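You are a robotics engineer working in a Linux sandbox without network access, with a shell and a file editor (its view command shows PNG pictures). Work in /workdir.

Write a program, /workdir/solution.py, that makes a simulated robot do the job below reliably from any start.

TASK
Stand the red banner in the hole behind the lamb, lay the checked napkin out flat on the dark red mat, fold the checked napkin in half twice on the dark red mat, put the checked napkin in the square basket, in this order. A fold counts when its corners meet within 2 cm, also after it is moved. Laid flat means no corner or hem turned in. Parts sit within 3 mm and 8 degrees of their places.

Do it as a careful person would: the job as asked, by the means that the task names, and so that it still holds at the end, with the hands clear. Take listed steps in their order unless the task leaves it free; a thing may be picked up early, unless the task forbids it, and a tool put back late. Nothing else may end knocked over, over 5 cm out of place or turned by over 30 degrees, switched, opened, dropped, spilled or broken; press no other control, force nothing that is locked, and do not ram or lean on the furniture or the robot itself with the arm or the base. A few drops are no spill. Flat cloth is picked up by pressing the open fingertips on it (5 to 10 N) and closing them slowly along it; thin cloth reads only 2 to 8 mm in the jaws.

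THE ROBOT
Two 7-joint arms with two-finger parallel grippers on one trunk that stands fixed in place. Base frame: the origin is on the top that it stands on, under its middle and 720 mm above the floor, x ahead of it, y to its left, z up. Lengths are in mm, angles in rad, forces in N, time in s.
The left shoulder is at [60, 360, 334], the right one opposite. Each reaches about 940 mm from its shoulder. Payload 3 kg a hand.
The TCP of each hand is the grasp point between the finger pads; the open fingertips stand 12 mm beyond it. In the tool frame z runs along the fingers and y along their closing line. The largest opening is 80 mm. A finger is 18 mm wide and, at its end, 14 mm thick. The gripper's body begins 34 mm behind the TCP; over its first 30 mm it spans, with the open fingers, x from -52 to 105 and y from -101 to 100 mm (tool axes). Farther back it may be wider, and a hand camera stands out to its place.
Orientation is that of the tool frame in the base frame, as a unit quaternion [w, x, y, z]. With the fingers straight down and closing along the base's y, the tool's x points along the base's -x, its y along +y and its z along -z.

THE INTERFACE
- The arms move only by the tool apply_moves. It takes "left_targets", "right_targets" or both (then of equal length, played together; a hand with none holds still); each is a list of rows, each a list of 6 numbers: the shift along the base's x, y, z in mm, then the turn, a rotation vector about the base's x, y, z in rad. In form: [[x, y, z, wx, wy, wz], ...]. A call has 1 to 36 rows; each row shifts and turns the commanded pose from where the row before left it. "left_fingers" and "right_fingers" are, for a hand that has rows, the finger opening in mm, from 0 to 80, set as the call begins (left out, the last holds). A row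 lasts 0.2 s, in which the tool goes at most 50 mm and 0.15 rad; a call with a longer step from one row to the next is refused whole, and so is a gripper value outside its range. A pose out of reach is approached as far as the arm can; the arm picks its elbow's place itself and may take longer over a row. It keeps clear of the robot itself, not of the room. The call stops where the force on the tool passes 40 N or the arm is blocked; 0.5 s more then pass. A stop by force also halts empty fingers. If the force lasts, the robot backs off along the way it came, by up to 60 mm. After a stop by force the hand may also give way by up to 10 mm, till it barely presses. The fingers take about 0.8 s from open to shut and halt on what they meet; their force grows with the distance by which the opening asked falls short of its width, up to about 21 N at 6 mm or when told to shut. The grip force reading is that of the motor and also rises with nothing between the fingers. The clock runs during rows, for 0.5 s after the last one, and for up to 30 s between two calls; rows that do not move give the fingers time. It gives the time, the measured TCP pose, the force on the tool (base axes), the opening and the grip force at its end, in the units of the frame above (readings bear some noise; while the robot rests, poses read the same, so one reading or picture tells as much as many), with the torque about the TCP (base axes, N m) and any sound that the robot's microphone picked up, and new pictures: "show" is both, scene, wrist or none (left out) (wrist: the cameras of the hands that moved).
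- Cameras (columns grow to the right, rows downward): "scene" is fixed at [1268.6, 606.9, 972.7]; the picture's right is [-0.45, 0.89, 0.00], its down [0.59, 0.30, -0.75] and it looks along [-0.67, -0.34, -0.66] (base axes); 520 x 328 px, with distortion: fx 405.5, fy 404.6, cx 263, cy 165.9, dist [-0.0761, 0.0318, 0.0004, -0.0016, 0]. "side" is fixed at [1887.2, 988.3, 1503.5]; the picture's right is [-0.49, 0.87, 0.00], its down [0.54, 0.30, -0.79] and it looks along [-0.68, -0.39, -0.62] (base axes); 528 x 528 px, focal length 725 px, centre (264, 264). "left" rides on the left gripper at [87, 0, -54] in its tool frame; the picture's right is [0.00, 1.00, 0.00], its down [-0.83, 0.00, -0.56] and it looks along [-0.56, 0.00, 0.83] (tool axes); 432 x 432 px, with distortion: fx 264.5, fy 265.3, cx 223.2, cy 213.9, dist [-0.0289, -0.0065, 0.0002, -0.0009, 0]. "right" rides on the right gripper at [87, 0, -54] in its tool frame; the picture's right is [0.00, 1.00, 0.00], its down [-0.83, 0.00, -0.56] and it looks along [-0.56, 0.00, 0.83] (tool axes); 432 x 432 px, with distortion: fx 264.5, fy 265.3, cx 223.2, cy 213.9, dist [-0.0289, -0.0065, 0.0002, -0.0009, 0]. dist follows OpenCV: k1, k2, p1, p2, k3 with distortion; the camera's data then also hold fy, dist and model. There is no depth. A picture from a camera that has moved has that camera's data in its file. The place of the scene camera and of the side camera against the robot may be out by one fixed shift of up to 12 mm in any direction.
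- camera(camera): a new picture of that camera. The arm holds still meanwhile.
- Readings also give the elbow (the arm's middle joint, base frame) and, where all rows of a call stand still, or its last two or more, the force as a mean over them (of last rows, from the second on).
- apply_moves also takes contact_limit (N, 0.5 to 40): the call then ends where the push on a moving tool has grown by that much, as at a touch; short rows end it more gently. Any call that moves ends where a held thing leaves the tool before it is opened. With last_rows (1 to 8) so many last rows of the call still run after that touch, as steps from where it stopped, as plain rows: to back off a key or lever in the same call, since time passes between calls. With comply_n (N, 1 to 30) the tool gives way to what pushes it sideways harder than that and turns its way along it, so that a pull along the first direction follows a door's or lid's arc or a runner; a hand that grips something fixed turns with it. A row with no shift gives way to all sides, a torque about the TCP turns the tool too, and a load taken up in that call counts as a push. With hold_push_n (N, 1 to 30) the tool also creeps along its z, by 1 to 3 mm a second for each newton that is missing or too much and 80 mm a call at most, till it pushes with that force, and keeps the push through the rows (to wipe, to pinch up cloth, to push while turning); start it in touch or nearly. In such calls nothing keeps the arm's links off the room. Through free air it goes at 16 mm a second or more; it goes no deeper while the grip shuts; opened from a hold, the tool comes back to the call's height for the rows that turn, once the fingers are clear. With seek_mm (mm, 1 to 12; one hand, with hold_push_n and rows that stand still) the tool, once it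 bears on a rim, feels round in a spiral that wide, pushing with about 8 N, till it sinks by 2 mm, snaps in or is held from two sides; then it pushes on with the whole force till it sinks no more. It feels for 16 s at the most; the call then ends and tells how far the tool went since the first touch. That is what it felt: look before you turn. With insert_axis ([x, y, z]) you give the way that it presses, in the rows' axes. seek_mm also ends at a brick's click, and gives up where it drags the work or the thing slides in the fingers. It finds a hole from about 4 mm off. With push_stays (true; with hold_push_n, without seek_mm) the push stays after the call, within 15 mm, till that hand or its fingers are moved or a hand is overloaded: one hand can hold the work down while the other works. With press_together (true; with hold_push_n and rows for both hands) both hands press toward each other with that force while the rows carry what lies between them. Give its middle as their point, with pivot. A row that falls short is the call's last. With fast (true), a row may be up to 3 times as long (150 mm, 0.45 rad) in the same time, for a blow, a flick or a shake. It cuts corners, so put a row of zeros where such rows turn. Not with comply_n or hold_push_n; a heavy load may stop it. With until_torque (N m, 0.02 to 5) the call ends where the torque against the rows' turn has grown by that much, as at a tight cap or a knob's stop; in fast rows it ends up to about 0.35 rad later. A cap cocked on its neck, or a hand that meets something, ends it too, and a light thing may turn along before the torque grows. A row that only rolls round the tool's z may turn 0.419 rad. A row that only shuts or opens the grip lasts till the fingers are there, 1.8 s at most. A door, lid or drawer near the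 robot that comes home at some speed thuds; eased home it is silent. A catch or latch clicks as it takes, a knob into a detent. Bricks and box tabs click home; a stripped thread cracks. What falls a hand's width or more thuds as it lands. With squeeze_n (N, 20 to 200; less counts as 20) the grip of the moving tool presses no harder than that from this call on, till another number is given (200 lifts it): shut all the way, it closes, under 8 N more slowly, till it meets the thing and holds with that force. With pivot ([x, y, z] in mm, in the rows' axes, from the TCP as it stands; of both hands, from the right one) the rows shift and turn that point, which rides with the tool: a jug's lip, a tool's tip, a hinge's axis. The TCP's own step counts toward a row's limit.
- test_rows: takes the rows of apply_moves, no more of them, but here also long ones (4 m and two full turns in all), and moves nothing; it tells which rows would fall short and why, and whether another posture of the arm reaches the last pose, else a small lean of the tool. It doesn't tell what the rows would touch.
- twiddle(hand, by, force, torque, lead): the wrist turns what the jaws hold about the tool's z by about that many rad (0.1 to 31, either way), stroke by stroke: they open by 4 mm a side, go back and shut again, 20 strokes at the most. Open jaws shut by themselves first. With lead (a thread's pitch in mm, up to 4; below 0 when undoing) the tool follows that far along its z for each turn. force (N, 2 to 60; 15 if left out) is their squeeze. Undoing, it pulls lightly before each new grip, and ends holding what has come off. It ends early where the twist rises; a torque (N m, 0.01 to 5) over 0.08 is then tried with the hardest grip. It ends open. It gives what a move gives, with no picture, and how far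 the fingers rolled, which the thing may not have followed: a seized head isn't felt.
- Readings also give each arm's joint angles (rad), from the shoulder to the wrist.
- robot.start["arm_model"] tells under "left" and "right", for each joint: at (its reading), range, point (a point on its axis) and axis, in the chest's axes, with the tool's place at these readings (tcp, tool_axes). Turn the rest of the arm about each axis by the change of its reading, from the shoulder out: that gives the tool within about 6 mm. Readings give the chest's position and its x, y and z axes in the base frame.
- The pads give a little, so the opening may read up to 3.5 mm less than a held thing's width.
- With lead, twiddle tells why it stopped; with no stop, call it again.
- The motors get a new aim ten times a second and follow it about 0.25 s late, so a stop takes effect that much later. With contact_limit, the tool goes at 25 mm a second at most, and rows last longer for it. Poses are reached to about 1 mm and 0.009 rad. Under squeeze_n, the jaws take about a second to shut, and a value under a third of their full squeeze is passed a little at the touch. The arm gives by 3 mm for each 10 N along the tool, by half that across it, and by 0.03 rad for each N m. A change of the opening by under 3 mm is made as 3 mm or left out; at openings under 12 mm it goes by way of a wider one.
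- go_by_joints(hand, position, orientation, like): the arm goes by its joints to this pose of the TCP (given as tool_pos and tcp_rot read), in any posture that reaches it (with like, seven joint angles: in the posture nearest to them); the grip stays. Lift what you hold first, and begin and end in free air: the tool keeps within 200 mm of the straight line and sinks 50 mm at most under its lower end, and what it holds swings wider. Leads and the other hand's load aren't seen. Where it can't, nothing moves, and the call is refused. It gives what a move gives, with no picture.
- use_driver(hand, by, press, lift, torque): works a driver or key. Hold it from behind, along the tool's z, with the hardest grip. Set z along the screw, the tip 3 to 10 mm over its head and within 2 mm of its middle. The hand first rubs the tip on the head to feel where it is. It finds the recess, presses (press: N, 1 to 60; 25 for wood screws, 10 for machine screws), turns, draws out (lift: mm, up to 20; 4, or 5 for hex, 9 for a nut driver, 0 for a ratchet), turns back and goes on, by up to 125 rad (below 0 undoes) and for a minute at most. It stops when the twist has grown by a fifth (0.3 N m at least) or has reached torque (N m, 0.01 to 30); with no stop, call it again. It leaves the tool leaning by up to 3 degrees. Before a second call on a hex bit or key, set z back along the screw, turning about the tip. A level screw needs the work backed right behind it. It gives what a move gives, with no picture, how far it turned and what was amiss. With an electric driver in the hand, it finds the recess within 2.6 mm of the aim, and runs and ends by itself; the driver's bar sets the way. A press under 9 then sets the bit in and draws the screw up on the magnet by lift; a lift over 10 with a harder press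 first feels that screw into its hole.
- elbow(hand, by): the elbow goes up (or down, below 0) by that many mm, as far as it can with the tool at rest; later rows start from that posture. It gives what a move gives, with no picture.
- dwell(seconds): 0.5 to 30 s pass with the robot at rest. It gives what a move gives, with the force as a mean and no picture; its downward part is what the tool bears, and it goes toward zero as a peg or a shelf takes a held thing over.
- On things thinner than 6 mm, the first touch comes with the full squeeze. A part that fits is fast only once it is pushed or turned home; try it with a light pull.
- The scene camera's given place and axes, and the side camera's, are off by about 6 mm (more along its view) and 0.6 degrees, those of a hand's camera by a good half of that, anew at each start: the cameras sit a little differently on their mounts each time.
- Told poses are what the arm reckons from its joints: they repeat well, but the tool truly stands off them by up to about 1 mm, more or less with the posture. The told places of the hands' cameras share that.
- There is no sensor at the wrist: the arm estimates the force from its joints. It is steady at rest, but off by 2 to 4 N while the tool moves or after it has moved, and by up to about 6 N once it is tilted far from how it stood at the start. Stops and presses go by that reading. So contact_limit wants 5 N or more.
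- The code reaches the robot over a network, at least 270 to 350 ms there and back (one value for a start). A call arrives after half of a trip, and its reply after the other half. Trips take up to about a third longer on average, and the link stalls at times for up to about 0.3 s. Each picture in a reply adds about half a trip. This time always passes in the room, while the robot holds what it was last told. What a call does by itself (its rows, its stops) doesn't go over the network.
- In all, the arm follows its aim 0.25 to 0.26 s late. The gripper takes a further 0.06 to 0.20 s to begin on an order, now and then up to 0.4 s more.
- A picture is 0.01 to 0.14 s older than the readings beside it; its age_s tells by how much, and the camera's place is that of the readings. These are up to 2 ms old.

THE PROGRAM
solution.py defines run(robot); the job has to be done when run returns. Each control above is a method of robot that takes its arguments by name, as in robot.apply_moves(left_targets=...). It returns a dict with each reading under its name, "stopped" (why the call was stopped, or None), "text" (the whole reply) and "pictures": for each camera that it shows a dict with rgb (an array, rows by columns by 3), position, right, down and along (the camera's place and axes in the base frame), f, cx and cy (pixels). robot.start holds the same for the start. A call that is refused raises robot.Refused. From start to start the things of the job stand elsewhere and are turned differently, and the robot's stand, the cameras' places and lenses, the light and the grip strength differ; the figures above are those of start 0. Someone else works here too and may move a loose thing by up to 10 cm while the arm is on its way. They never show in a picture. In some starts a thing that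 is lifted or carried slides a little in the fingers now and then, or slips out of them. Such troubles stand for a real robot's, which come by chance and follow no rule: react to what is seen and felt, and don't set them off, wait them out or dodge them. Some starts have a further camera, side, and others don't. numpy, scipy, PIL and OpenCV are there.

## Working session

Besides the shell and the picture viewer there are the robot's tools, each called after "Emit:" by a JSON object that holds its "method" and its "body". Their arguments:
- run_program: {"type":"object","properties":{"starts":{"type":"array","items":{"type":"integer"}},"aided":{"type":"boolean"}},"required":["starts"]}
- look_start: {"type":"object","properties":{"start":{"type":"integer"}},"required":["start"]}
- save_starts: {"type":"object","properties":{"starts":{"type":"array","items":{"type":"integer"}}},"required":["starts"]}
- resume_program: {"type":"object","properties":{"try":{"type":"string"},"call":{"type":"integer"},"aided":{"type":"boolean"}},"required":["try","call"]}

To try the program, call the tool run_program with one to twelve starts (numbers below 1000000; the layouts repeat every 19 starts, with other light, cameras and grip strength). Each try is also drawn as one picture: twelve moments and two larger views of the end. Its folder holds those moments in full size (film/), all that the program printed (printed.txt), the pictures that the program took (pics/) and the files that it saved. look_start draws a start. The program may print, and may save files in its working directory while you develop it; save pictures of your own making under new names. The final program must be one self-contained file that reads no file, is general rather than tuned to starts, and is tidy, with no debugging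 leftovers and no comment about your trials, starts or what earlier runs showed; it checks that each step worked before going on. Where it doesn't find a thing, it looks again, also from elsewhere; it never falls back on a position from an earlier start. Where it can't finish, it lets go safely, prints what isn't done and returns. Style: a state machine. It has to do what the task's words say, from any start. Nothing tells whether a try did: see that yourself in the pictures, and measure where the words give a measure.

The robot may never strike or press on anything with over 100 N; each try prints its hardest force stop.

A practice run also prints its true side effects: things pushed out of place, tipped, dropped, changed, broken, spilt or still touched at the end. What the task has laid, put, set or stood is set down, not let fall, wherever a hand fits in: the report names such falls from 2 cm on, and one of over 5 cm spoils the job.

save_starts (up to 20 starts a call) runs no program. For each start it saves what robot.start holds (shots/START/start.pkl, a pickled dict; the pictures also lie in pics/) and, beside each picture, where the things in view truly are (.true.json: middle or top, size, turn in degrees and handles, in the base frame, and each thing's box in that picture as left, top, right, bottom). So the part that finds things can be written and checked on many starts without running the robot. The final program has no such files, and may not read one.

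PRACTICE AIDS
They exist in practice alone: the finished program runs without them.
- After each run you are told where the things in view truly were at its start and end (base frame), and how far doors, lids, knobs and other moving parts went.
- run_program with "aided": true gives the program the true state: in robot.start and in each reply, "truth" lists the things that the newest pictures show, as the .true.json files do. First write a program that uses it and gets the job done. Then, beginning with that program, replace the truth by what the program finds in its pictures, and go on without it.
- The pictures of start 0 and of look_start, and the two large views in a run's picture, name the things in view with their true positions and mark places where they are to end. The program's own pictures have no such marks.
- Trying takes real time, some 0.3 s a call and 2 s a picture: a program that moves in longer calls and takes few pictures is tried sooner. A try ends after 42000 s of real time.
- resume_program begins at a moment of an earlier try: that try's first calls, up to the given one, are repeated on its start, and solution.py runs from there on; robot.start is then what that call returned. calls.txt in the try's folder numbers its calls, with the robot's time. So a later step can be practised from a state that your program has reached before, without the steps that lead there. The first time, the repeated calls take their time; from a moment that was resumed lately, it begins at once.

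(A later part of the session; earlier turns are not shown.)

```bash
cd /workdir && cat src/[a-z]_*.py > solution.py && python3 -c "import solution; print('ok')" && python3 dev/unused.py; awk 'length>120' solution.py | wc -l; cat src/a_core.py
```

```text
ok
[]
0
"""Stand the banner behind the lamb, spread the napkin, fold it twice and put it in the basket.

A state machine: each state looks, acts, checks the outcome and names the next state.
All looking is done with the left hand's camera. Lengths are in mm, angles in degrees.
"""
from contextlib import suppress
from itertools import combinations, permutations

import cv2
import numpy as np
from scipy import ndimage
from scipy.spatial.transform import Rotation

LEFT, RIGHT = 'left', 'right'
BOTH = (LEFT, RIGHT)
UP = np.array([0.0, 0.0, 1.0])

# The robot
SHOULDER = {LEFT: np.array([60.0, 360.0]), RIGHT: np.array([60.0, -360.0])}
MIN_REACH, MAX_REACH = 300.0, 780.0       # from under the shoulder, with the fingers down
CAMERA_IN_TOOL = np.array([87.0, 0.0, -54.0])
CAMERA_TILT = 34.0                        # between the camera's view and the fingers
PADS_IN_TOOL = np.array([1.2, 0.0, 1.7])  # midway between the open pads' outlines
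PADS_APART, FINGER_WIDTH, FINGERTIP = 89.0, 18.0, 12.0
REST = {LEFT: np.array([520.0, 300.0, 320.0]), RIGHT: np.array([520.0, -480.0, 300.0])}
RUNWAY, RUNWAY_START = 45.0, np.array([330.0, -240.0])   # the longest line that both hands reach side by side
TRAVEL_Z = 200.0                          # the fingers clear everything on the table

# The things
MAT_SIZE, MAT_TOP = (520.0, 600.0), 4.0
BASKET_SIDE, BASKET_WALL, BASKET_RIM, BASKET_FLOOR = 220.0, 7.0, 30.0, 5.0
HOLE_RADIUS, HOLE_TOP, HOLE_DEPTH = 4.6, 22.0, 17.0
POLE_RADIUS, POLE_LENGTH = 4.0, 131.0     # from the foot to the middle of the ball
BALL_RADIUS, BALL_HEIGHT = 5.0, 138.0
CROSS_OUT, CROSS_HEIGHT = 20.0, 111.0     # the flag's cross, out from under the ball
BLOCK_TOP, BLOCK_LEAN = 24.0, 3.5         # in its block the banner leans toward its flag
GRIP_BELOW_BALL, POLE_PITCH = 18.0, 20.0  # how the hand holds the pole
NAPKIN_SIDE, CLOTH = 300.0, 1.3
CORNERS_MEET = 20.0
CHECKS = 20.0                             # a blue and a white stripe


class Setback(Exception):
    """A step did not work as planned; the state machine decides how to go on."""


class Slipped(Setback):
    """The robot stopped because something left the fingers."""


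# ---------------------------------------------------------------- geometry

def norm(v):
    return float(np.linalg.norm(v))


def unit(v):
    return np.asarray(v, float) / max(norm(v), 1e-9)


def at(p, z):
    """The point above or below p at height z."""
    return np.array([p[0], p[1], z], float)


def heading(angle):
    return np.array([np.cos(np.radians(angle)), np.sin(np.radians(angle))])


def bearing(v):
    return float(np.degrees(np.arctan2(v[1], v[0])))


def nearest_turn(angle, near, period=360.0):
    return (angle - near + period / 2) % period - period / 2 + near


def angle_between(a, b):
    return float(np.degrees(np.arccos(np.clip(unit(a) @ unit(b), -1, 1))))


def resample(path, step):
    """Points along a path, a step apart."""
    run = np.r_[0, np.cumsum(np.linalg.norm(np.diff(path, axis=0), axis=1))]
    return np.stack([np.interp(np.arange(0, run[-1], step), run, c) for c in path.T], 1)


def turn_onto(a, b):
    """The smallest rotation that takes direction a to direction b."""
    axis = unit(np.cross(a, b))
    return Rotation.from_rotvec(axis * np.radians(angle_between(a, b))).as_matrix()


def tool(yaw=0.0, pitch=0.0):
    """Fingers down and closing across the yaw's heading; pitch leans the wrist along it."""
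    turn = Rotation.from_euler('ZY', [yaw, pitch], degrees=True).as_matrix()
    return turn @ np.diag([-1.0, 1.0, -1.0])


def easy_yaw(hand, place):
    """The middle of the yaws that a hand can take over a place."""
    return bearing(place[:2] - SHOULDER[hand]) + (-45 if hand == LEFT else 45)


def reach(hand, place):
    return norm(place[:2] - SHOULDER[hand])


def within_reach(hand, place, least=MIN_REACH + 20, most=np.inf):
    """The nearest place that lies between those distances from a hand's shoulder."""
    return SHOULDER[hand] + np.clip(reach(hand, place), least, most) * unit(place[:2] - SHOULDER[hand])


def can_press(hand, place):
    """Close to its shoulder an arm does not press steadily."""
    return 460 < reach(hand, place) < MAX_REACH


# ---------------------------------------------------------------- arms

class Arms:
    """Moves the hands through absolute poses and keeps the latest readings."""

    MAX_ROWS, MAX_TURN = 36, 0.13

    def __init__(self, robot):
        self.robot = robot
        self.reply = robot.start
        self.aim = {}
        self.forget_aims(BOTH)

    def forget_aims(self, hands):
        self.aim.update({h: (self.position(h), self.rotation(h)) for h in hands})

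    def position(self, hand):
        return np.array(self.reply[hand + '_tool_pos'], float)

    def rotation(self, hand):
        w, x, y, z = self.reply[hand + '_tcp_rot']
        return Rotation.from_quat([x, y, z, w]).as_matrix()

    def opening(self, hand):
        return float(self.reply[hand + '_gripper_width'])

    def holds(self, hand):
        return 1.2 < self.opening(hand) < 12

    def send(self, rows, fingers=None, **options):
        """One call of rows for each hand; raises Setback if it ends early."""
        for hand in rows:
            options[hand + '_targets'] = [[float(x) for x in row] for row in rows[hand]]
            if fingers is not None:
                options[hand + '_fingers'] = float(fingers)
        try:
            self.reply = self.robot.apply_moves(**options)
        except self.robot.Refused as refusal:
            self.forget_aims(rows)
            raise Setback(f'a move was refused: {refusal}') from None
        if self.reply['stopped']:
            self.forget_aims(rows)
            kind = Slipped if 'left the tool' in self.reply['stopped'] else Setback
            raise kind(self.reply['stopped'].split(';')[0])

    def follow(self, paths, step=45.0, fingers=None, picture=False, slack=12.0):
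        """Lead each hand through its (position, rotation) waypoints; None keeps the last one.

        step is the length of a row: one number, or one for each waypoint.
        """
        aim = {h: self.aim[h] for h in paths}
        rows = {h: [] for h in paths}
        legs = list(zip(*paths.values()))
        for leg, length in zip(legs, np.broadcast_to(step, len(legs))):
            change = {}
            for hand, (p, r) in zip(paths, leg):
                p0, r0 = aim[hand]
                aim[hand] = (p0 if p is None else np.array(p, float), r0 if r is None else r)
                turn = Rotation.from_matrix(aim[hand][1] @ r0.T).as_rotvec()
                change[hand] = np.r_[aim[hand][0] - p0, turn]
            need = max(max(norm(c[:3]) / length, norm(c[3:]) / self.MAX_TURN) for c in change.values())
            count = max(1, int(np.ceil(need)))
            for hand in paths:
                rows[hand] += [change[hand] / count] * count
        total = len(next(iter(rows.values())))
        for first in range(0, total, self.MAX_ROWS):
            last = first + self.MAX_ROWS
            options = {'show': 'wrist'} if picture and last >= total else {}
            self.send({h: r[first:last] for h, r in rows.items()}, None if first else fingers, **options)
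        self.aim.update(aim)
        for hand, (p, r) in aim.items():
            askew = Rotation.from_matrix(r @ self.rotation(hand).T).magnitude()
            if norm(p - self.position(hand)) > slack or askew > 0.1:
                self.forget_aims(paths)
                raise Setback(f'the {hand} hand fell short of its aim')

    def go(self, hand, position=None, rotation=None, **options):
        self.follow({hand: [(position, rotation)]}, **options)

    def shift(self, shifts, **options):
        self.follow({h: [(self.aim[h][0] + d, None)] for h, d in shifts.items()}, **options)

    def rise(self, hands, z, **options):
        """Bring those of the hands that are lower up to z."""
        low = [h for h in hands if self.aim[h][0][2] < z - 1]
        if low:
            self.follow({h: [(at(self.aim[h][0], np.clip(45, self.aim[h][0][2], z)), None),
                             (at(within_reach(h, self.aim[h][0]), z), None)] for h in low}, **options)

    def lower_until_touch(self, hands, depth, force=7):
        """Lower the hands slowly until they meet something; returns how far they went."""
        aim, top = dict(self.aim), self.position(hands[0])[2]
        with suppress(Setback):
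            self.send({h: [-depth / 30 * np.r_[UP, 0, 0, 0]] * 30 for h in hands}, contact_limit=force)
        self.aim.update({h: (at(aim[h][0], self.position(h)[2]), aim[h][1]) for h in hands})
        return top - self.position(hands[0])[2]

    def travel(self, hand, position, rotation, **options):
        """Go to a pose over the top of everything on the table, turning the way the wrist can."""
        poses = self.aim[hand], (position, rotation)
        here, there = (p if p[2] > TRAVEL_Z else at(within_reach(hand, p), TRAVEL_Z) for p, _ in poses)
        yaws = [nearest_turn(bearing(r[:, 1]) - 90, easy_yaw(hand, p)) for p, r in poses]
        midway = [((here + there) / 2, tool(np.mean(yaws)))] if np.ptp(yaws) > 150 else []
        self.follow({hand: [(here, None), *midway, (there, rotation), (position, None), (None, None)]}, **options)

    def untwist(self, hand):
        """Bring an arm that has begun to wind itself up back to its plain posture."""
        joints = self.reply[hand + '_joint angles']
        if abs(joints[2]) > 0.58 or abs(joints[6] + np.pi / 4) > 2.7:
            with suppress(Setback):
                self.rise([hand], 300)
            plain = np.multiply(self.robot.start[hand + '_joint angles'], (0, 1, 0, 1, 0, 1, 0))
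            with suppress(self.robot.Refused):
                self.reply = self.robot.go_by_joints(hand=hand, position=REST[hand].tolist(),
                                                     orientation=[0, 0, 1, 0], like=plain.tolist())
            self.forget_aims([hand])

    def set_fingers(self, hands, opening):
        with suppress(Slipped):
            self.send({h: [np.zeros(6)] for h in hands}, opening)

    def move_jaws(self, shifts, opening):
        """Bring the fingers to an opening in steps while each hand shifts, so that one fingertip can stand still."""
        now = max(self.opening(h) for h in shifts)
        steps = max(1, int(abs(opening - now) / 11.5))
        for width in np.linspace(now, opening, steps + 1)[1:]:
            with suppress(Slipped):
                self.follow({h: [(self.aim[h][0] + d / steps, None), (None, None)] for h, d in shifts.items()},
                            fingers=width)


class Ridge:
    """Both hands, back to back, with a ridge of cloth between them; turn is the bearing from left to right."""

    def __init__(self, arms, length, turn, pitch, splay=0.0):
        self.arms, self.length, self.turn, self.pitch, self.splay = arms, length, turn, pitch, splay

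    def _follow(self, stages, **options):
        self.arms.follow({hand: [(at(middle + side * (self.length / 2 + 1) * heading(turn), z),
                                  tool(turn + yaw, self.pitch)) for middle, z, turn in stages]
                          for hand, side, yaw in ((LEFT, -1, self.splay), (RIGHT, 1, 180 - self.splay))}, **options)

    def lead(self, origin, facing, waypoints, **options):
        """Lead the ridge's middle through waypoints: how far from the origin toward facing, and how high."""
        self._follow([(origin + ahead * heading(facing), z, self.turn) for ahead, z in waypoints], **options)

    def swing(self, place, z, turn, **options):
        """Carry the ridge to a place and turn it on the way, keeping its length."""
        middle = np.mean([self.arms.aim[hand][0] for hand in BOTH], 0)
        stages = zip(np.linspace(middle, at(place, z), 5)[1:], np.linspace(self.turn, turn, 5)[1:])
        self.turn = turn
        self._follow([(point[:2], point[2], turn) for point, turn in stages] + [(place, z, turn)] * 4, **options)
```

```bash
cd /workdir && sed -n 1,345p src/d_job.py
```

```text
# ---------------------------------------------------------------- the job

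class Job:
    """The state machine. Each state is a method that returns the next state, or None at the end."""

    STEPS = ('stand the banner in the hole behind the lamb', 'lay the napkin out flat on the mat',
             'fold the napkin in half', 'fold the napkin in half again', 'put the napkin in the basket')
    CHECKPOINTS = ('survey', 'seek_hole', 'check_banner', 'inspect_napkin', 'check_corners', 'check_basket')
    VISITS = {'survey': 3, 'inspect_napkin': 32, 'spread_napkin': 9, 'check_corners': 24, 'nip_corners': 16,
              'pat_corners': 10, 'inspect_basket': 14, 'bring_basket': 10, 'return_basket': 10, 'check_basket': 14}
    GAP_LIMITS = (15, 16, 16, 17, 18, 20, np.inf)   # for the corners, after so many touch-ups

    def __init__(self, robot):
        self.arms = Arms(robot)
        self.white = np.ones(3)               # the table's colour in this light
        self.mount_error = np.zeros((2, 3))   # the camera's shift and tilt on the hand
        self.mat = self.basket = self.home = self.napkin = None
        self.hole = self.block = self.ball = self.flag = self.over_block = None
        self.trailing = 0.0                   # the bearing of the napkin's side that was last dragged open
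        self.gap = 0.0                        # between the folded napkin's corners
        self.steps_done = self.touch_ups = 0
        self.given_up = False
        self.history = ['start']

    def run(self):
        self.given_up = not self.work_from(self.survey)
        if self.given_up and self.home:
            self.history.clear()
            self.work_from(self.check_basket)
        with suppress(Setback):
            self.arms.travel(LEFT, REST[LEFT], tool())
        undone = list(self.STEPS[self.steps_done:])
        undone += ["make the napkin's corners meet"] * (self.gap > CORNERS_MEET)
        undone += ['put the basket back in its place'] * self.basket_is_away()
        print('\n'.join(f'Not done: {step}.' for step in undone) or 'The job is done.')

    def work_from(self, state):
        """Run the states to their end, or return False. After a setback, go back to the latest checkpoint."""
        checkpoint, setbacks = state, 0
        while state:
            name = state.__name__
            self.history.append(name)
            if self.history.count(name) > self.VISITS.get(name, 6) or setbacks > 3:
                print(f'Giving up: {name} does not succeed.')
                self.let_go()
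                return False
            if name in self.CHECKPOINTS:
                checkpoint = state
            try:
                state, setbacks = state(), 0
            except Setback as setback:
                print(f'{name}: {setback}')
                self.let_go()
                state, setbacks = checkpoint, setbacks + 1
        return True

    def let_go(self):
        """Set down what the hands hold, the banner in its block, and take them clear."""
        arms = self.arms
        holding = list(filter(arms.holds, BOTH))
        if holding and self.over_block:
            with suppress(Setback):
                arms.travel(LEFT, *self.over_block)
        height = min((arms.position(hand)[2] for hand in holding), default=0)
        if height > 30:
            arms.lower_until_touch(holding, height - 24)
        for opening, height in ((30, 90), (80, TRAVEL_Z)):
            with suppress(Setback):
                arms.set_fingers(BOTH, opening)
            with suppress(Setback):
                arms.rise(BOTH, height)
        for hand in BOTH:
            arms.untwist(hand)

    # ---- looking

    def view(self):
        return View(self.arms.reply, self.white, self.mount_error)

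    def look_from(self, camera, yaw, pitch):
        rotation, fingers = tool(yaw, pitch), None if self.arms.holds(LEFT) else 80
        self.arms.travel(LEFT, camera - rotation @ CAMERA_IN_TOOL, rotation, fingers=fingers, picture=True)
        return self.view()

    def look_down(self, place, height, yaw=0.0, pitch=CAMERA_TILT):
        return self.look_from(at(place, height), yaw, pitch)

    def search(self, what, find, first=None):
        """Look over the table from one place after another until find succeeds."""
        middle = -150.0 if self.mat is None else self.mat.centre[1]
        places = [(x, middle + y) for x, y in ((440, 480), (540, 380), (420, 250), (420, 60), (400, 600))]
        for place in ([] if first is None else [within_reach(LEFT, first, 0, 520)]) + places:
            found = find(self.look_down(place, 520))
            if found is not None:
                return found
        raise Setback(f'{what} is not to be seen')

    def rest_right_arm(self):
        if norm(self.arms.aim[RIGHT][0] - REST[RIGHT]) > 20:
            self.arms.travel(RIGHT, REST[RIGHT], tool())
        for hand in BOTH:
            self.arms.untwist(hand)

    def survey(self):
        """Learn the light, the mat's place and how the camera sits on the hand."""
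        self.rest_right_arm()
        self.white = np.ones(3)
        self.white = self.search('the table', table_colour)
        mat = find_mat(self.view()) or self.search('the mat', find_mat)
        place = np.array([mat.centre[0], mat.corners()[:, 1].max() - MAT_SIZE[1] / 2])
        for aside in (80, 20, -40):
            error = find_mount_error(self.look_down(place + (-20, aside), 220))
            if error is not None:
                self.mount_error[0] += error
                break
        else:
            raise Setback('the finger pads do not show against the mat')
        for height in (520, 570):
            self.mat = find_mat(self.look_down(place + (0, 40), height))
            if self.mat and np.abs(self.mat.size - MAT_SIZE).max() < 40:
                return self.seek_hole
            place = self.mat.centre if self.mat else place
        raise Setback('the mat does not show whole')

    # ---- the banner

    def outward(self, place):
        return bearing(place[:2] - SHOULDER[LEFT])

    def locate_upright_banner(self, place):
        """The ball and the flag's bearing of a banner that stands at about this place, or None."""
        views = []
        for turn in (20, -50, -90, 55):
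            yaw = self.outward(place) + turn + 8 * self.history[:-1].count(self.history[-1])
            views.append(self.look_from(at(place[:2] - 90 * heading(yaw), CROSS_HEIGHT + 180), yaw, 15))
            ball = find_ball(views, place)
            flag = None if ball is None else find_flag(views, ball)
            if flag is not None:
                return ball, flag
        return None

    def notice_block(self):
        block = find_block(self.view())
        if block is not None:
            self.block = block

    def seek_hole(self):
        """Find the lamb from above, then the hole behind it from nearer by."""
        lamb = self.search('the lamb', find_lamb)
        self.notice_block()
        yaw = self.outward(lamb)
        for turn, out in ((0, 50), (-40, 90), (30, 20)):
            self.hole = find_hole(self.look_down(lamb + out * heading(yaw), 295, yaw + turn))
            if self.hole is not None:
                return self.plant_banner if self.arms.holds(LEFT) else self.seek_banner
        raise Setback('the hole behind the lamb is not to be seen')

    def seek_banner(self):
        """Find the banner in its block, and which way its flag points."""
        if self.block is None:
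            self.block = self.search("the banner's block", find_block)
        found = self.locate_upright_banner(self.block)
        if found is None:
            raise Setback('the banner does not stand in its block')
        self.ball, self.flag = found
        return self.take_banner

    def take_banner(self):
        """Grip the pole just under its ball, the flag between the fingers, and draw it out."""
        arms = self.arms
        yaw = nearest_turn(self.flag, self.outward(self.ball) - 45, 180)
        axis = unit(at(np.tan(np.radians(BLOCK_LEAN)) * heading(self.flag), 1))
        rotation = turn_onto(UP, axis) @ tool(yaw, POLE_PITCH)
        arms.travel(LEFT, self.ball + 40 * axis, rotation, fingers=44, picture=True)
        view = self.view()
        spots = yellow_spots(view, self.ball, self.ball[2], 6)
        if not spots:
            raise Setback('the banner is no longer where it was')
        ball = view.on_level(spots[0], self.ball[2])
        arms.follow({LEFT: [(ball - GRIP_BELOW_BALL * axis, None), (None, None)]}, step=15, picture=True)
        view = self.view()
        seen = find_held_ball(view)
        if seen is None or norm(seen - view.pixel(ball)) > 25:
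            raise Setback('the banner is not between the fingers')
        arms.set_fingers([LEFT], 0)
        if not 5 < arms.opening(LEFT) < 12:
            raise Setback('the fingers did not close on the pole')
        self.over_block = arms.aim[LEFT][0] + 60 * UP, rotation
        arms.shift({LEFT: 60 * axis}, step=10)
        return self.plant_banner

    def plant_banner(self):
        """Bring the pole's foot over the hole by sight and lower it until it bears."""
        arms = self.arms
        rotation = tool(self.outward(self.hole) - 8 * self.history[:-1].count('plant_banner'), POLE_PITCH)
        hover = at(self.hole, HOLE_TOP + POLE_LENGTH - GRIP_BELOW_BALL + 42)
        arms.follow({LEFT: [(hover + 6 * UP, rotation), (hover, None), (None, None)]}, step=30, picture=True)
        for _ in range(6):
            view = self.view()
            pole, hole = find_held_pole(view), find_hole(view)
            if pole is None or hole is None:
                return self.seek_hole
            self.hole = hole
            foot, axis = pole
            if angle_between(axis, UP) > 3 or norm((hole - foot)[:2]) > 8:
                turn = turn_onto(axis, UP)
                arms.follow({LEFT: [(hole + 42 * UP + turn @ (view.tool_position - foot), turn @ view.tool_rotation),
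                                    (None, None)]}, step=15, picture=True)
                continue
            arms.shift({LEFT: hole + 5 * UP - foot}, step=10)
            sunk = arms.lower_until_touch([LEFT], HOLE_DEPTH + 9) - 5
            if sunk > HOLE_DEPTH - 6:
                arms.shift({LEFT: 2 * UP})
                arms.set_fingers([LEFT], 44)
                self.over_block = None
                arms.shift({LEFT: 60 * UP}, step=15)
                return self.check_banner
            arms.follow({LEFT: [(view.tool_position, None), (None, None)]}, step=10, picture=True)
        raise Setback('the pole does not go into the hole')

    def check_banner(self):
        """See that the banner's ball stands straight over the hole."""
        found = self.locate_upright_banner(self.hole)
        if found is None or angle_between(found[0] - self.hole + HOLE_DEPTH * UP, UP) > 8:
            raise Setback('the banner does not stand in the hole')
        self.steps_done = 1
        return self.inspect_napkin

    # ---- the napkin

    def locate_napkin(self):
        def from_afar(view):
            return find_napkin(view, [self.mat], MAT_TOP, 440, 2)

        napkin = self.napkin
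        for attempt in range(4):
            if napkin is None:
                napkin = self.search('the napkin', from_afar)
            place, size = (napkin.box.centre, norm(napkin.box.size)) if isinstance(napkin, Napkin) else napkin
            height = np.clip(0.9 * size + 60 * attempt, 290, 480)
            over = within_reach(LEFT, place - (25 * attempt, 0), 0, min(660, 1080 - height))
            view = self.look_down(over, height, 0, 18)
            napkin = find_napkin(view, [self.mat, self.basket], MAT_TOP + CLOTH)
            if napkin and napkin.whole and norm(napkin.box.centre - place) < 90:
                self.napkin = napkin
                return napkin
        raise Setback('the napkin does not show whole')

    def level_camera(self):
        """Look at the napkin again with the hand turned half round; it truly lies midway between the two sights."""
        first = self.napkin
        second = find_napkin(self.look_from(first.view.origin, -180, 18), [self.mat], MAT_TOP + CLOTH)
        if second and second.whole and norm(second.box.centre - first.box.centre) < 20:
            seen, reverse = (at(centroid(napkin.outline), MAT_TOP) for napkin in (first, second))
            self.mount_error[1] = find_mount_tilt(first.view, seen, (seen + reverse) / 2)

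    def work_place(self, aside=-30):
        """Where on the mat both arms reach well, about that far to the left."""
        x, y = self.mat.centre
        return np.array([np.clip(465, x - 62, x + 62), np.clip(aside, y - 80, y + 110)])

    def inspect_napkin(self):
        """Tell from the napkin's outline what it needs next."""
        self.rest_right_arm()
        napkin = self.locate_napkin()
        if self.mat.holds(napkin.outline) and not self.mount_error[1].any():
            self.level_camera()
            napkin = self.locate_napkin()
        self.steps_done, reached = 1, self.steps_done
        if not self.mat.holds(napkin.outline, 60):
            fetch = self.history.count('fetch_napkin') < 2 and not self.basket
            return self.fetch_napkin if fetch else self.shake_out_napkin
        last, hem = self.history[-2], napkin.side(self.trailing + 180)
        if last == 'spread_napkin' and napkin.share > 0.78 and hem.in_reach():
            if hem.bend > 13 or max(napkin.slack(hem.facing)) > 12:
                return self.smooth_napkin
        if napkin.share > 0.92 and napkin.bluntest_corner().blunt < 28:
            if last in ('spread_napkin', 'smooth_napkin'):
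                return self.tidy_top_corner
            if last == 'tidy_top_corner' and napkin.bluntest_corner().blunt > 9:
                return self.tidy_blunt_corner
        if self.mat.holds(napkin.outline):
            if napkin.is_flat():
                self.steps_done = 2
                return self.fold_once
            if reached >= 2 and napkin.is_folded(1):
                self.steps_done = 3
                return self.fold_again
            if reached >= 3 and napkin.is_folded(2):
                self.steps_done = 4
                return self.nip_corners
        if napkin.best_hem(self.trailing) and self.history[-6:].count('spread_napkin') < 3:
            return self.spread_napkin
        if napkin.diagonal() and self.history[-2:].count('open_napkin') == 0:
            return self.open_napkin
        return self.shake_out_napkin

    def press(self, poses, opening, level=MAT_TOP + CLOTH, depth=2.0, brush=0.0):
        """Set the open fingertips on cloth whose top lies at that level; the arm gives by depth.

        brush is a shift along which they skim over the cloth on their way there.
        """
        arms, paths, touch = self.arms, {}, {}
        for hand, (place, rotation) in poses.items():
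            if norm(arms.aim[hand][0] - at(place, 50)) > 120:
                arms.travel(hand, at(place, TRAVEL_Z), rotation, fingers=opening)
        hover = {hand: [(at(place, level + 45), rotation)] * 3 for hand, (place, rotation) in poses.items()}
        arms.follow(hover, fingers=opening)
        arms.forget_aims(poses)
        for hand, (place, rotation) in poses.items():
            lowest = min(rotation[2] @ (side * FINGER_WIDTH / 2, 0, FINGERTIP) for side in (-1, 1))
            z = touch[hand] = level + 0.3 - lowest
            way = (place - brush, 8), (place - brush, 3), (place, 3), (place, -depth), (place, -depth)
            paths[hand] = [(at(point, z + above), rotation) for point, above in way]
        try:
            arms.follow(paths, step=[16, 2.5, 4, 0.8, 1])
        except Setback:
            if any(norm(arms.position(h) - at(poses[h][0], touch[h])) > 3 for h in poses):
                raise

    def pinch(self, poses, opening, level=MAT_TOP + CLOTH, depth=2.0):
        """Press the open fingertips on the cloth and shut them along it."""
        arms = self.arms
        self.press(poses, opening, level, depth)
        tremor = [[0.02 * (-1) ** i, 0, 0, 0, 0, 0] for i in range(6)]
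        try:
            arms.send({h: tremor for h in poses}, 0)
        except Setback:
            arms.set_fingers(poses, 0)

    def check_holding(self, hands):
        for hand in hands:
            if not self.arms.holds(hand):
                raise Setback(f'the {hand} hand holds no cloth')

    def pinch_ridge(self, grips, opening):
        """Pinch up a ridge between two grips and lift it a little; over a short ridge the wrists lean apart."""
        grips = deal(grips)
        across = grips[RIGHT][0] - grips[LEFT][0]
        pitch = np.interp(norm(across), (120, 215, 280), (-23, -16, 0))
        self.pinch({hand: (place, tool(nearest_turn(bearing(closing) + 90, bearing(across) + turn, 180), pitch))
                    for turn, (hand, (place, closing)) in zip((0, 180), grips.items())}, opening)
        self.arms.rise(BOTH, 34, step=8)
```

```bash
cd /workdir && sed -n 346,680p src/d_job.py
```

```text
        self.check_holding(BOTH)
        return Ridge(self.arms, norm(across), bearing(across), pitch)

    def ground(self, place):
        """The height of what the napkin lies on at a place."""
        if self.basket and self.basket.holds(place):
            return BASKET_FLOOR + MAT_TOP * self.mat.holds(self.basket.centre)
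        return MAT_TOP * self.mat.holds(place, 20)

    def gather(self, hand, place, inward, pitch, opening):
        """Shut the fingers on a corner from both sides, just clear of the ground, which takes all its layers."""
        level = self.ground(place)
        clearance = 0.8 if level > MAT_TOP else 0.3 if can_press(hand, place) else 0.5
        for attempt in range(3):
            pose = place + 5 * attempt * heading(inward), tool(inward, pitch)
            self.pinch({hand: pose}, min(opening + 8 * attempt, 80), level, 0.4 * attempt - clearance)
            if self.arms.opening(hand) > 1.45:
                break

    def fetch_napkin(self):
        """Draw the napkin onto the mat by one corner, low and straight at first, which opens the hems that trail."""
        arms, napkin = self.arms, self.napkin
        corner = napkin.corner_toward(heading(-45))
        place = corner.point + 38 * corner.ahead + 20 * corner.behind
        level = self.ground(place) + CLOTH
        self.pinch({LEFT: (place, tool(nearest_turn(bearing(corner.ahead) - 90, -30, 180)))}, 50, level)
        arms.rise([LEFT], 50, step=10)
        self.check_holding([LEFT])
        y = self.mat.centre[1]
        arms.follow({LEFT: [((680, y + 260, 70), None), ((660, y + 60, 60), tool(-10)), ((520, y - 50, 60), tool(-30)),
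                            ((370, y - 90, 45), tool(-50)), ((380, y - 83, 22), None)]}, step=25)
        arms.set_fingers([LEFT], 30)
        self.napkin, self.trailing = (np.array([490, y + 15]), 450), 0
        return self.inspect_napkin

    def fingers_fit(self, corner):
        """Whether the open left hand can stand over a corner, clear of the basket's rim and the banner."""
        place = corner.point + 30 * corner.inward
        tips = [place + a * corner.inward + b * left_of(corner.inward) for a in (-12, 12) for b in (-54, 0, 54)]
        on_rim = self.basket and any(self.basket.holds(t, 6) for t in tips) and not self.basket.holds(tips, -10)
        return not on_rim and MIN_REACH + 20 < reach(LEFT, place) < MAX_REACH and norm(place - self.hole[:2]) > 150

    def shake_out_napkin(self):
        """Let the napkin hang from one corner and lay it out lengthwise, which shows the opposite corner."""
        arms, napkin = self.arms, self.napkin
        corners = list(filter(self.fingers_fit, napkin.corners()))
        corners = corners or list(filter(self.fingers_fit, map(napkin.corner_toward, heading(np.arange(8) * 45).T)))
        if not corners:
            raise Setback('no corner of the napkin can be reached')
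        corner = min(corners, key=lambda c: c.inward @ heading(self.trailing) - 2 * can_press(LEFT, c.point))
        self.trailing += 100
        place = corner.point + 34 * corner.inward
        yaw = nearest_turn(bearing(corner.inward), easy_yaw(LEFT, place), 180)
        if can_press(LEFT, place):
            self.pinch({LEFT: (place, tool(yaw))}, 40, self.ground(place) + CLOTH)
        else:
            self.gather(LEFT, corner.point + 26 * corner.inward, yaw, 0, 80)
        arms.rise([LEFT], 50, step=10)
        self.check_holding([LEFT])
        y = max(-230, self.mat.centre[1] - 170)
        arms.follow({LEFT: [(at(place, 430), None), ((620, max(place[1], y + 280), 430), tool(-60)),
                            ((660, y + 580, 430), None), (None, None)]}, step=25)
        self.check_holding([LEFT])
        path = (660, 540, 380), (620, 300, 110), (570, 150, 45), (520, 0, 45), (523, 8, 24)
        arms.follow({LEFT: [((x, y + ahead, z), None) for x, ahead, z in path]}, step=25)
        arms.set_fingers([LEFT], 50)
        self.napkin, self.trailing = (np.array([560, y + 170]), 450), 80
        return self.inspect_napkin

    def open_napkin(self):
        """Hang the napkin from two opposite corners and lay it down as a triangle, which shows two hems."""
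        ridge = self.pinch_ridge(self.napkin.diagonal(), 44)
        place = self.work_place()
        ridge.turn = -90
        self.lay_doubled(ridge, place - (155, 20), 0, 212)
        self.napkin, self.trailing = (place + (50, -20), 470), 180
        return self.inspect_napkin

    def spread_napkin(self):
        """Hang the napkin from the two corners of one hem and draw it out over the mat."""
        arms, hem = self.arms, self.napkin.best_hem(self.trailing)
        ridge = self.pinch_ridge(hem.corner_grips(), 47)
        turn, facing = (-90, 0) if nearest_turn(hem.facing - ridge.turn, 0) > 0 else (0, -90)
        place = self.work_place(-100)
        ridge.swing(place - 30 * heading(facing), 200, turn, step=25)
        ridge.lead(place, facing, [(-170, 310), (-170, 310)], step=25)
        self.check_holding(BOTH)
        descent = (-170, 270), (-125, 225), (45, 75), (108, 36), (98, 25), (100, 20), (100, 16), (112, 16)
        ridge.lead(place, facing, descent, step=[20, 20, 20, 20, 4, 2, 0.8, 4])
        arms.move_jaws({h: at(38 * heading(facing), 0) for h in BOTH}, 66)
        arms.rise(BOTH, TRAVEL_Z, step=25)
        self.napkin, self.trailing = (place, 425), facing + 180
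        return self.inspect_napkin

    def smooth_napkin(self):
        """Set a fingertip on each corner of the hem that was laid last, and draw the cloth taut."""
        facing = self.trailing + 180
        hem, slack = self.napkin.side(facing), self.napkin.slack(facing)
        outward = heading(self.napkin.box.facing(facing))
        strokes = [self.mat.nearest(corner.point + (length + 10) * outward + apart * hem.along, -10) - corner.point
                   for corner, length, apart in zip((hem.first, hem.second), slack, (-6, 6))]
        grips = deal([(*grip, stroke) for grip, stroke in zip(hem.corner_grips(-12), strokes)])
        across = bearing(grips[RIGHT][0] - grips[LEFT][0])
        self.press({hand: (grips[hand][0], tool(across + turn)) for hand, turn in zip(BOTH, (0, 180))}, 30)
        self.arms.shift({hand: at(grips[hand][2], 0) for hand in BOTH}, step=2)
        self.arms.rise(BOTH, TRAVEL_Z, step=25)
        return self.inspect_napkin

    def flatten(self, corner):
        """Brush a corner outward, pinch a pleat just behind its tip and draw it out again; that bends the tip down."""
        arms, outward = self.arms, at(-corner.inward, 0)
        hand = min(BOTH, key=lambda hand: abs(reach(hand, corner.ideal) - 600))
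        if hand == RIGHT:
            arms.travel(LEFT, REST[LEFT], tool())
        place = corner.ideal + 27 * corner.inward
        yaw = nearest_turn(bearing(outward) + 90, easy_yaw(hand, place), 180)
        self.press({hand: (place, tool(yaw))}, 40, depth=0.7, brush=-45 * corner.inward)
        arms.move_jaws({hand: -18.5 * outward}, 3)
        arms.move_jaws({hand: 22.5 * outward}, 48)
        arms.rise([hand], TRAVEL_Z, step=25)

    def tidy_top_corner(self):
        """The corner that the folds bring to the top has nothing to weigh it down, so it must not curl up."""
        self.flatten(self.napkin.side(90).second)
        return self.inspect_napkin

    def tidy_blunt_corner(self):
        """Open a corner that is turned in."""
        self.flatten(self.napkin.bluntest_corner())
        return self.inspect_napkin

    def lay_doubled(self, ridge, start, facing, drop=150.0):
        """Lift a ridge till both halves hang free, and lay them down together from start on."""
        self.arms.rise(BOTH, drop + 20, step=18)
        ridge.swing(start, drop + 20, nearest_turn(facing + 90, -45, 180), step=20)
        self.check_holding(BOTH)
        descent = drop * np.array([(0.07, 1.03), (0.47, 0.88), (0.8, 0.67), (1.1, 0.39)])
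        ridge.lead(start, facing, [*descent, (drop + 45, 30), (drop + 65, 24), (drop + 75, 22)], step=[14] * 6 + [4])
        self.arms.move_jaws({h: at(10 * heading(facing), 0) for h in BOTH}, 28)
        self.arms.rise(BOTH, TRAVEL_Z, step=25)

    def fold_once(self):
        """Lift the napkin by the middles of two opposite hems and lay it down doubled."""
        ridge = self.pinch_ridge(self.napkin.halving_grips(), 44)
        place = self.work_place()
        self.lay_doubled(ridge, place + (0, 145), -90)
        self.napkin, self.trailing = (place, 410), 90
        return self.inspect_napkin

    def fold_again(self):
        """Lift the strip by the middles of its long sides and lay it down doubled.

        By as much as the strip is too wide, one of its layers is too narrow; the grip has to take that one too.
        """
        hems, crease = self.napkin.side(90), self.napkin.side(-90)
        width = (crease.middle_grip(0)[0] - hems.middle_grip(0)[0]) @ left_of(hems.along)
        grip, _ = hems.middle_grip(np.interp(width - NAPKIN_SIDE / 2, (1, 2), (4, 14)), 1)
        opposite = grip + 124 * left_of(hems.along) + 3 * hems.along
        ridge = self.pinch_ridge([(grip, hems.along), (opposite, hems.along)], 46)
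        start = self.mat.nearest(RUNWAY_START, -45)
        self.lay_doubled(ridge, start, RUNWAY)
        self.napkin, self.trailing = (start + 160 * heading(RUNWAY), 220), RUNWAY + 135
        return self.inspect_napkin

    def look_at_corners(self):
        """The outline of the four stacked corners from close by, and the bearing along which they point."""
        course = self.napkin.box.facing(RUNWAY) + 135
        place = self.napkin.corner_toward(heading(course)).point
        view = self.look_from(at(place, 150), course + 180, 20)
        close = find_napkin(view, [self.mat, self.basket], self.ground(place) + 2 * CLOTH, 120, 0.5)
        if close is None or norm(close.nose(course, 10)[0] - place) > 35:
            raise Setback("the napkin's corners are not where they were")
        return close, course

    def gather_corners(self, inset):
        """Shut the left hand on the four corners, that far in from their tips, and lift them just off the ground."""
        close, course = self.look_at_corners()
        middle, width = close.nose(course, inset + FINGER_WIDTH / 2)
        half = np.clip(width + 12, 30 + 2 * inset, 78) / 2
        pads = [middle + FINGER_WIDTH / 2 * heading(course) + half * heading(course + turn) for turn in (90, -90)]
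        if self.basket and self.basket.holds(middle):
            pads = [self.basket.nearest(pad, -26) for pad in pads]
        place, across = np.mean(pads, 0), pads[0] - pads[1]
        self.gather(LEFT, place, bearing(across) + 90, 5, norm(across))
        self.arms.shift({LEFT: 4 * UP}, step=2)
        return place

    def release_corners(self):
        self.arms.set_fingers([LEFT], 44)
        self.arms.rise([LEFT], 70, step=15)

    def nip_corners(self):
        """Push the four corners onto one another; where they nearly meet already, only their very tips."""
        measured = self.history[-2] == 'check_corners'
        self.gather_corners(np.interp(self.gap, (19, 26), (5, 12)) if measured else 9)
        self.release_corners()
        return self.check_corners

    def pat_corners(self):
        """Bend the tips that stand up down onto the others with the shut fingers."""
        close, course = self.look_at_corners()
        place = close.nose(course, 14)[0] + 9 * heading(course)
        self.press({LEFT: (place, tool(course + 180, 5))}, 0, self.ground(place) + 3 * CLOTH, 0)
        self.arms.rise([LEFT], 70, step=15)
        return self.check_corners

    def check_corners(self):
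        """See whether the four corners meet, on the mat or in the basket."""
        self.rest_right_arm()
        if self.locate_napkin().is_packet():
            close, course = self.look_at_corners()
            apart, raised = close.corner_gap(course), max(close.tip_height(self.napkin, course) - close.level, 0)
            self.gap = norm((apart, raised))
            if self.gap > self.GAP_LIMITS[self.touch_ups]:
                self.touch_ups += 1
                return self.pat_corners if raised > max(apart, 12) else self.nip_corners
        self.touch_ups = 0
        return self.inspect_basket

    # ---- the basket

    def locate_basket(self):
        self.rest_right_arm()
        self.basket = self.search('the basket', find_basket, self.basket and self.basket.centre - (40, 0))
        self.home = self.home or self.basket
        self.notice_block()
        return self.basket

    def basket_is_away(self):
        return self.home is not None and norm(self.basket.centre - self.home.centre) > 25

    def berth(self):
        """The place for the basket just beyond the napkin's crease, and the bearing that leads into it."""
        facing = self.napkin.box.facing(RUNWAY)
        return self.napkin.box.centre + (NAPKIN_SIDE / 4 + 32 + BASKET_SIDE / 2) * heading(facing), facing

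    def inspect_basket(self):
        """See how the basket stands to the folded napkin."""
        basket, napkin = self.locate_basket(), self.locate_napkin()
        if basket.holds(napkin.outline) or not napkin.is_packet():
            return self.check_basket
        goal, facing = self.berth()
        ready = norm(basket.centre - goal) < 25 and abs(basket.facing(facing) - facing) < 12
        return self.lay_in_basket if ready or basket.holds(napkin.box.centre, 70) else self.bring_basket

    def carry_basket(self, goal, facing):
        """Carry the basket by its far wall, just over the table and round the banner's block; facing is that wall's."""
        arms, start, home = self.arms, self.basket.centre, self.home

        def pose(centre, facing, level):
            grip = centre + (BASKET_SIDE - BASKET_WALL) / 2 * heading(facing)
            return at(grip, level + BASKET_RIM - 9), tool(facing - 90)

        stages = [(start, self.basket.facing(-22))]
        lane = max(self.block[0] + 170, 600)
        ends = np.clip([start[1], goal[1]], self.block[1] - 120, self.block[1] + 160)
        if np.ptp(ends) > 30:
            stages += [(np.array([lane, y]), home.yaw) for y in ends]
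        stages += [(goal + 20 * (goal[1] < ends[1] < ends[0] - 30), facing), (goal, facing)]
        levels = [MAT_TOP * self.mat.holds(centre, 20) for centre in (start, goal)]
        arms.travel(LEFT, *pose(*stages[0], levels[0] + 45), fingers=24)
        arms.go(LEFT, *pose(*stages[0], levels[0]), step=6)
        arms.set_fingers([LEFT], 0)
        if not 3 < arms.opening(LEFT) < 12:
            raise Setback("the fingers did not close on the basket's wall")
        try:
            arms.follow({LEFT: [pose(*stage, 36) for stage in stages]}, step=[4] + [18] * (len(stages) - 1))
            arms.lower_until_touch([LEFT], 35.5 - levels[1], force=14)
        finally:
            facing = bearing(arms.rotation(LEFT)[:, 1])
            centre = arms.position(LEFT)[:2] - BASKET_SIDE / 2 * heading(facing)
            self.basket = Box(centre + BASKET_SIDE / np.sqrt(2) * heading(facing + np.arange(45, 360, 90)).T)
        arms.set_fingers([LEFT], 20)
        arms.rise([LEFT], 80, step=15)

    def bring_basket(self):
        """Both hands cannot reach the basket where it stands, so bring it to the napkin."""
        goal, facing = self.berth()
        self.carry_basket(goal, facing - 90)
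        return self.inspect_basket

    def take_open_edge(self):
        """Gather both ends of the edge opposite the crease and lift the napkin by it."""
        arms, facing = self.arms, self.napkin.box.facing(RUNWAY)
        right = self.napkin.corner_toward(heading(facing - 135)).point + 14 * heading(facing + 45)
        left = self.gather_corners(10)
        arms.go(LEFT, at(left, self.ground(left) + 20), tool(facing - 75, -23))
        self.check_holding([LEFT])
        arms.travel(RIGHT, at(right + 40 * heading(facing - 90), 90), tool(facing + 45, -12))
        self.gather(RIGHT, right, facing + 45, -12, 56)
        arms.shift({RIGHT: 4 * UP})
        ridge = Ridge(arms, norm(right - left) - 5, bearing(right - left), -20, splay=25)
        ridge.lead((left + right) / 2, facing, [(0, 26), (0, 34)], step=5)
        self.check_holding(BOTH)
        ridge.lead((left + right) / 2, facing, [(20, 90), (80, 160), (140, 205)], step=12)
        self.check_holding(BOTH)
        return ridge

    def lay_in_basket(self):
        """Hanging from its open edge the napkin keeps its corners together; lay it in that way, crease first."""
        arms, basket = self.arms, self.basket
        ridge = self.take_open_edge()
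        facing = basket.facing(ridge.turn + 90)
        ridge.turn, ridge.length = facing - 90, ridge.length + 5
        floor = self.ground(basket.centre)
        descent = (75, 205), (80, 175), (80, 175), (70, 155), (20, 125), (-32, 85), (-57, 45), (-62, floor + 18)
        ridge.lead(basket.centre, facing, descent, step=[12, 12, 12, 8, 8, 8, 8, 3])
        arms.set_fingers([RIGHT], 24)
        arms.rise([RIGHT], 100)
        arms.shift({RIGHT: at(80 * heading(ridge.turn), 50)})
        arms.go(LEFT, at(arms.aim[LEFT][0], floor + 17), tool(facing - 45, 25))
        self.release_corners()
        self.napkin = (basket.centre, BASKET_SIDE)
        return self.check_corners

    def return_basket(self):
        """Put the basket back where it stood."""
        self.carry_basket(self.home.centre, self.home.yaw)
        return self.check_basket

    def check_basket(self):
        """See that the basket is back in its place with the folded napkin in it."""
        basket = self.locate_basket()
        if self.basket_is_away():
            return self.return_basket
        self.napkin = (basket.centre, BASKET_SIDE)
        napkin = self.locate_napkin()
        if napkin.is_packet() and basket.holds(napkin.outline, 10):
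            self.steps_done = 5
            return None
        return None if self.given_up else self.inspect_napkin


def run(robot):
    Job(robot).run()
```

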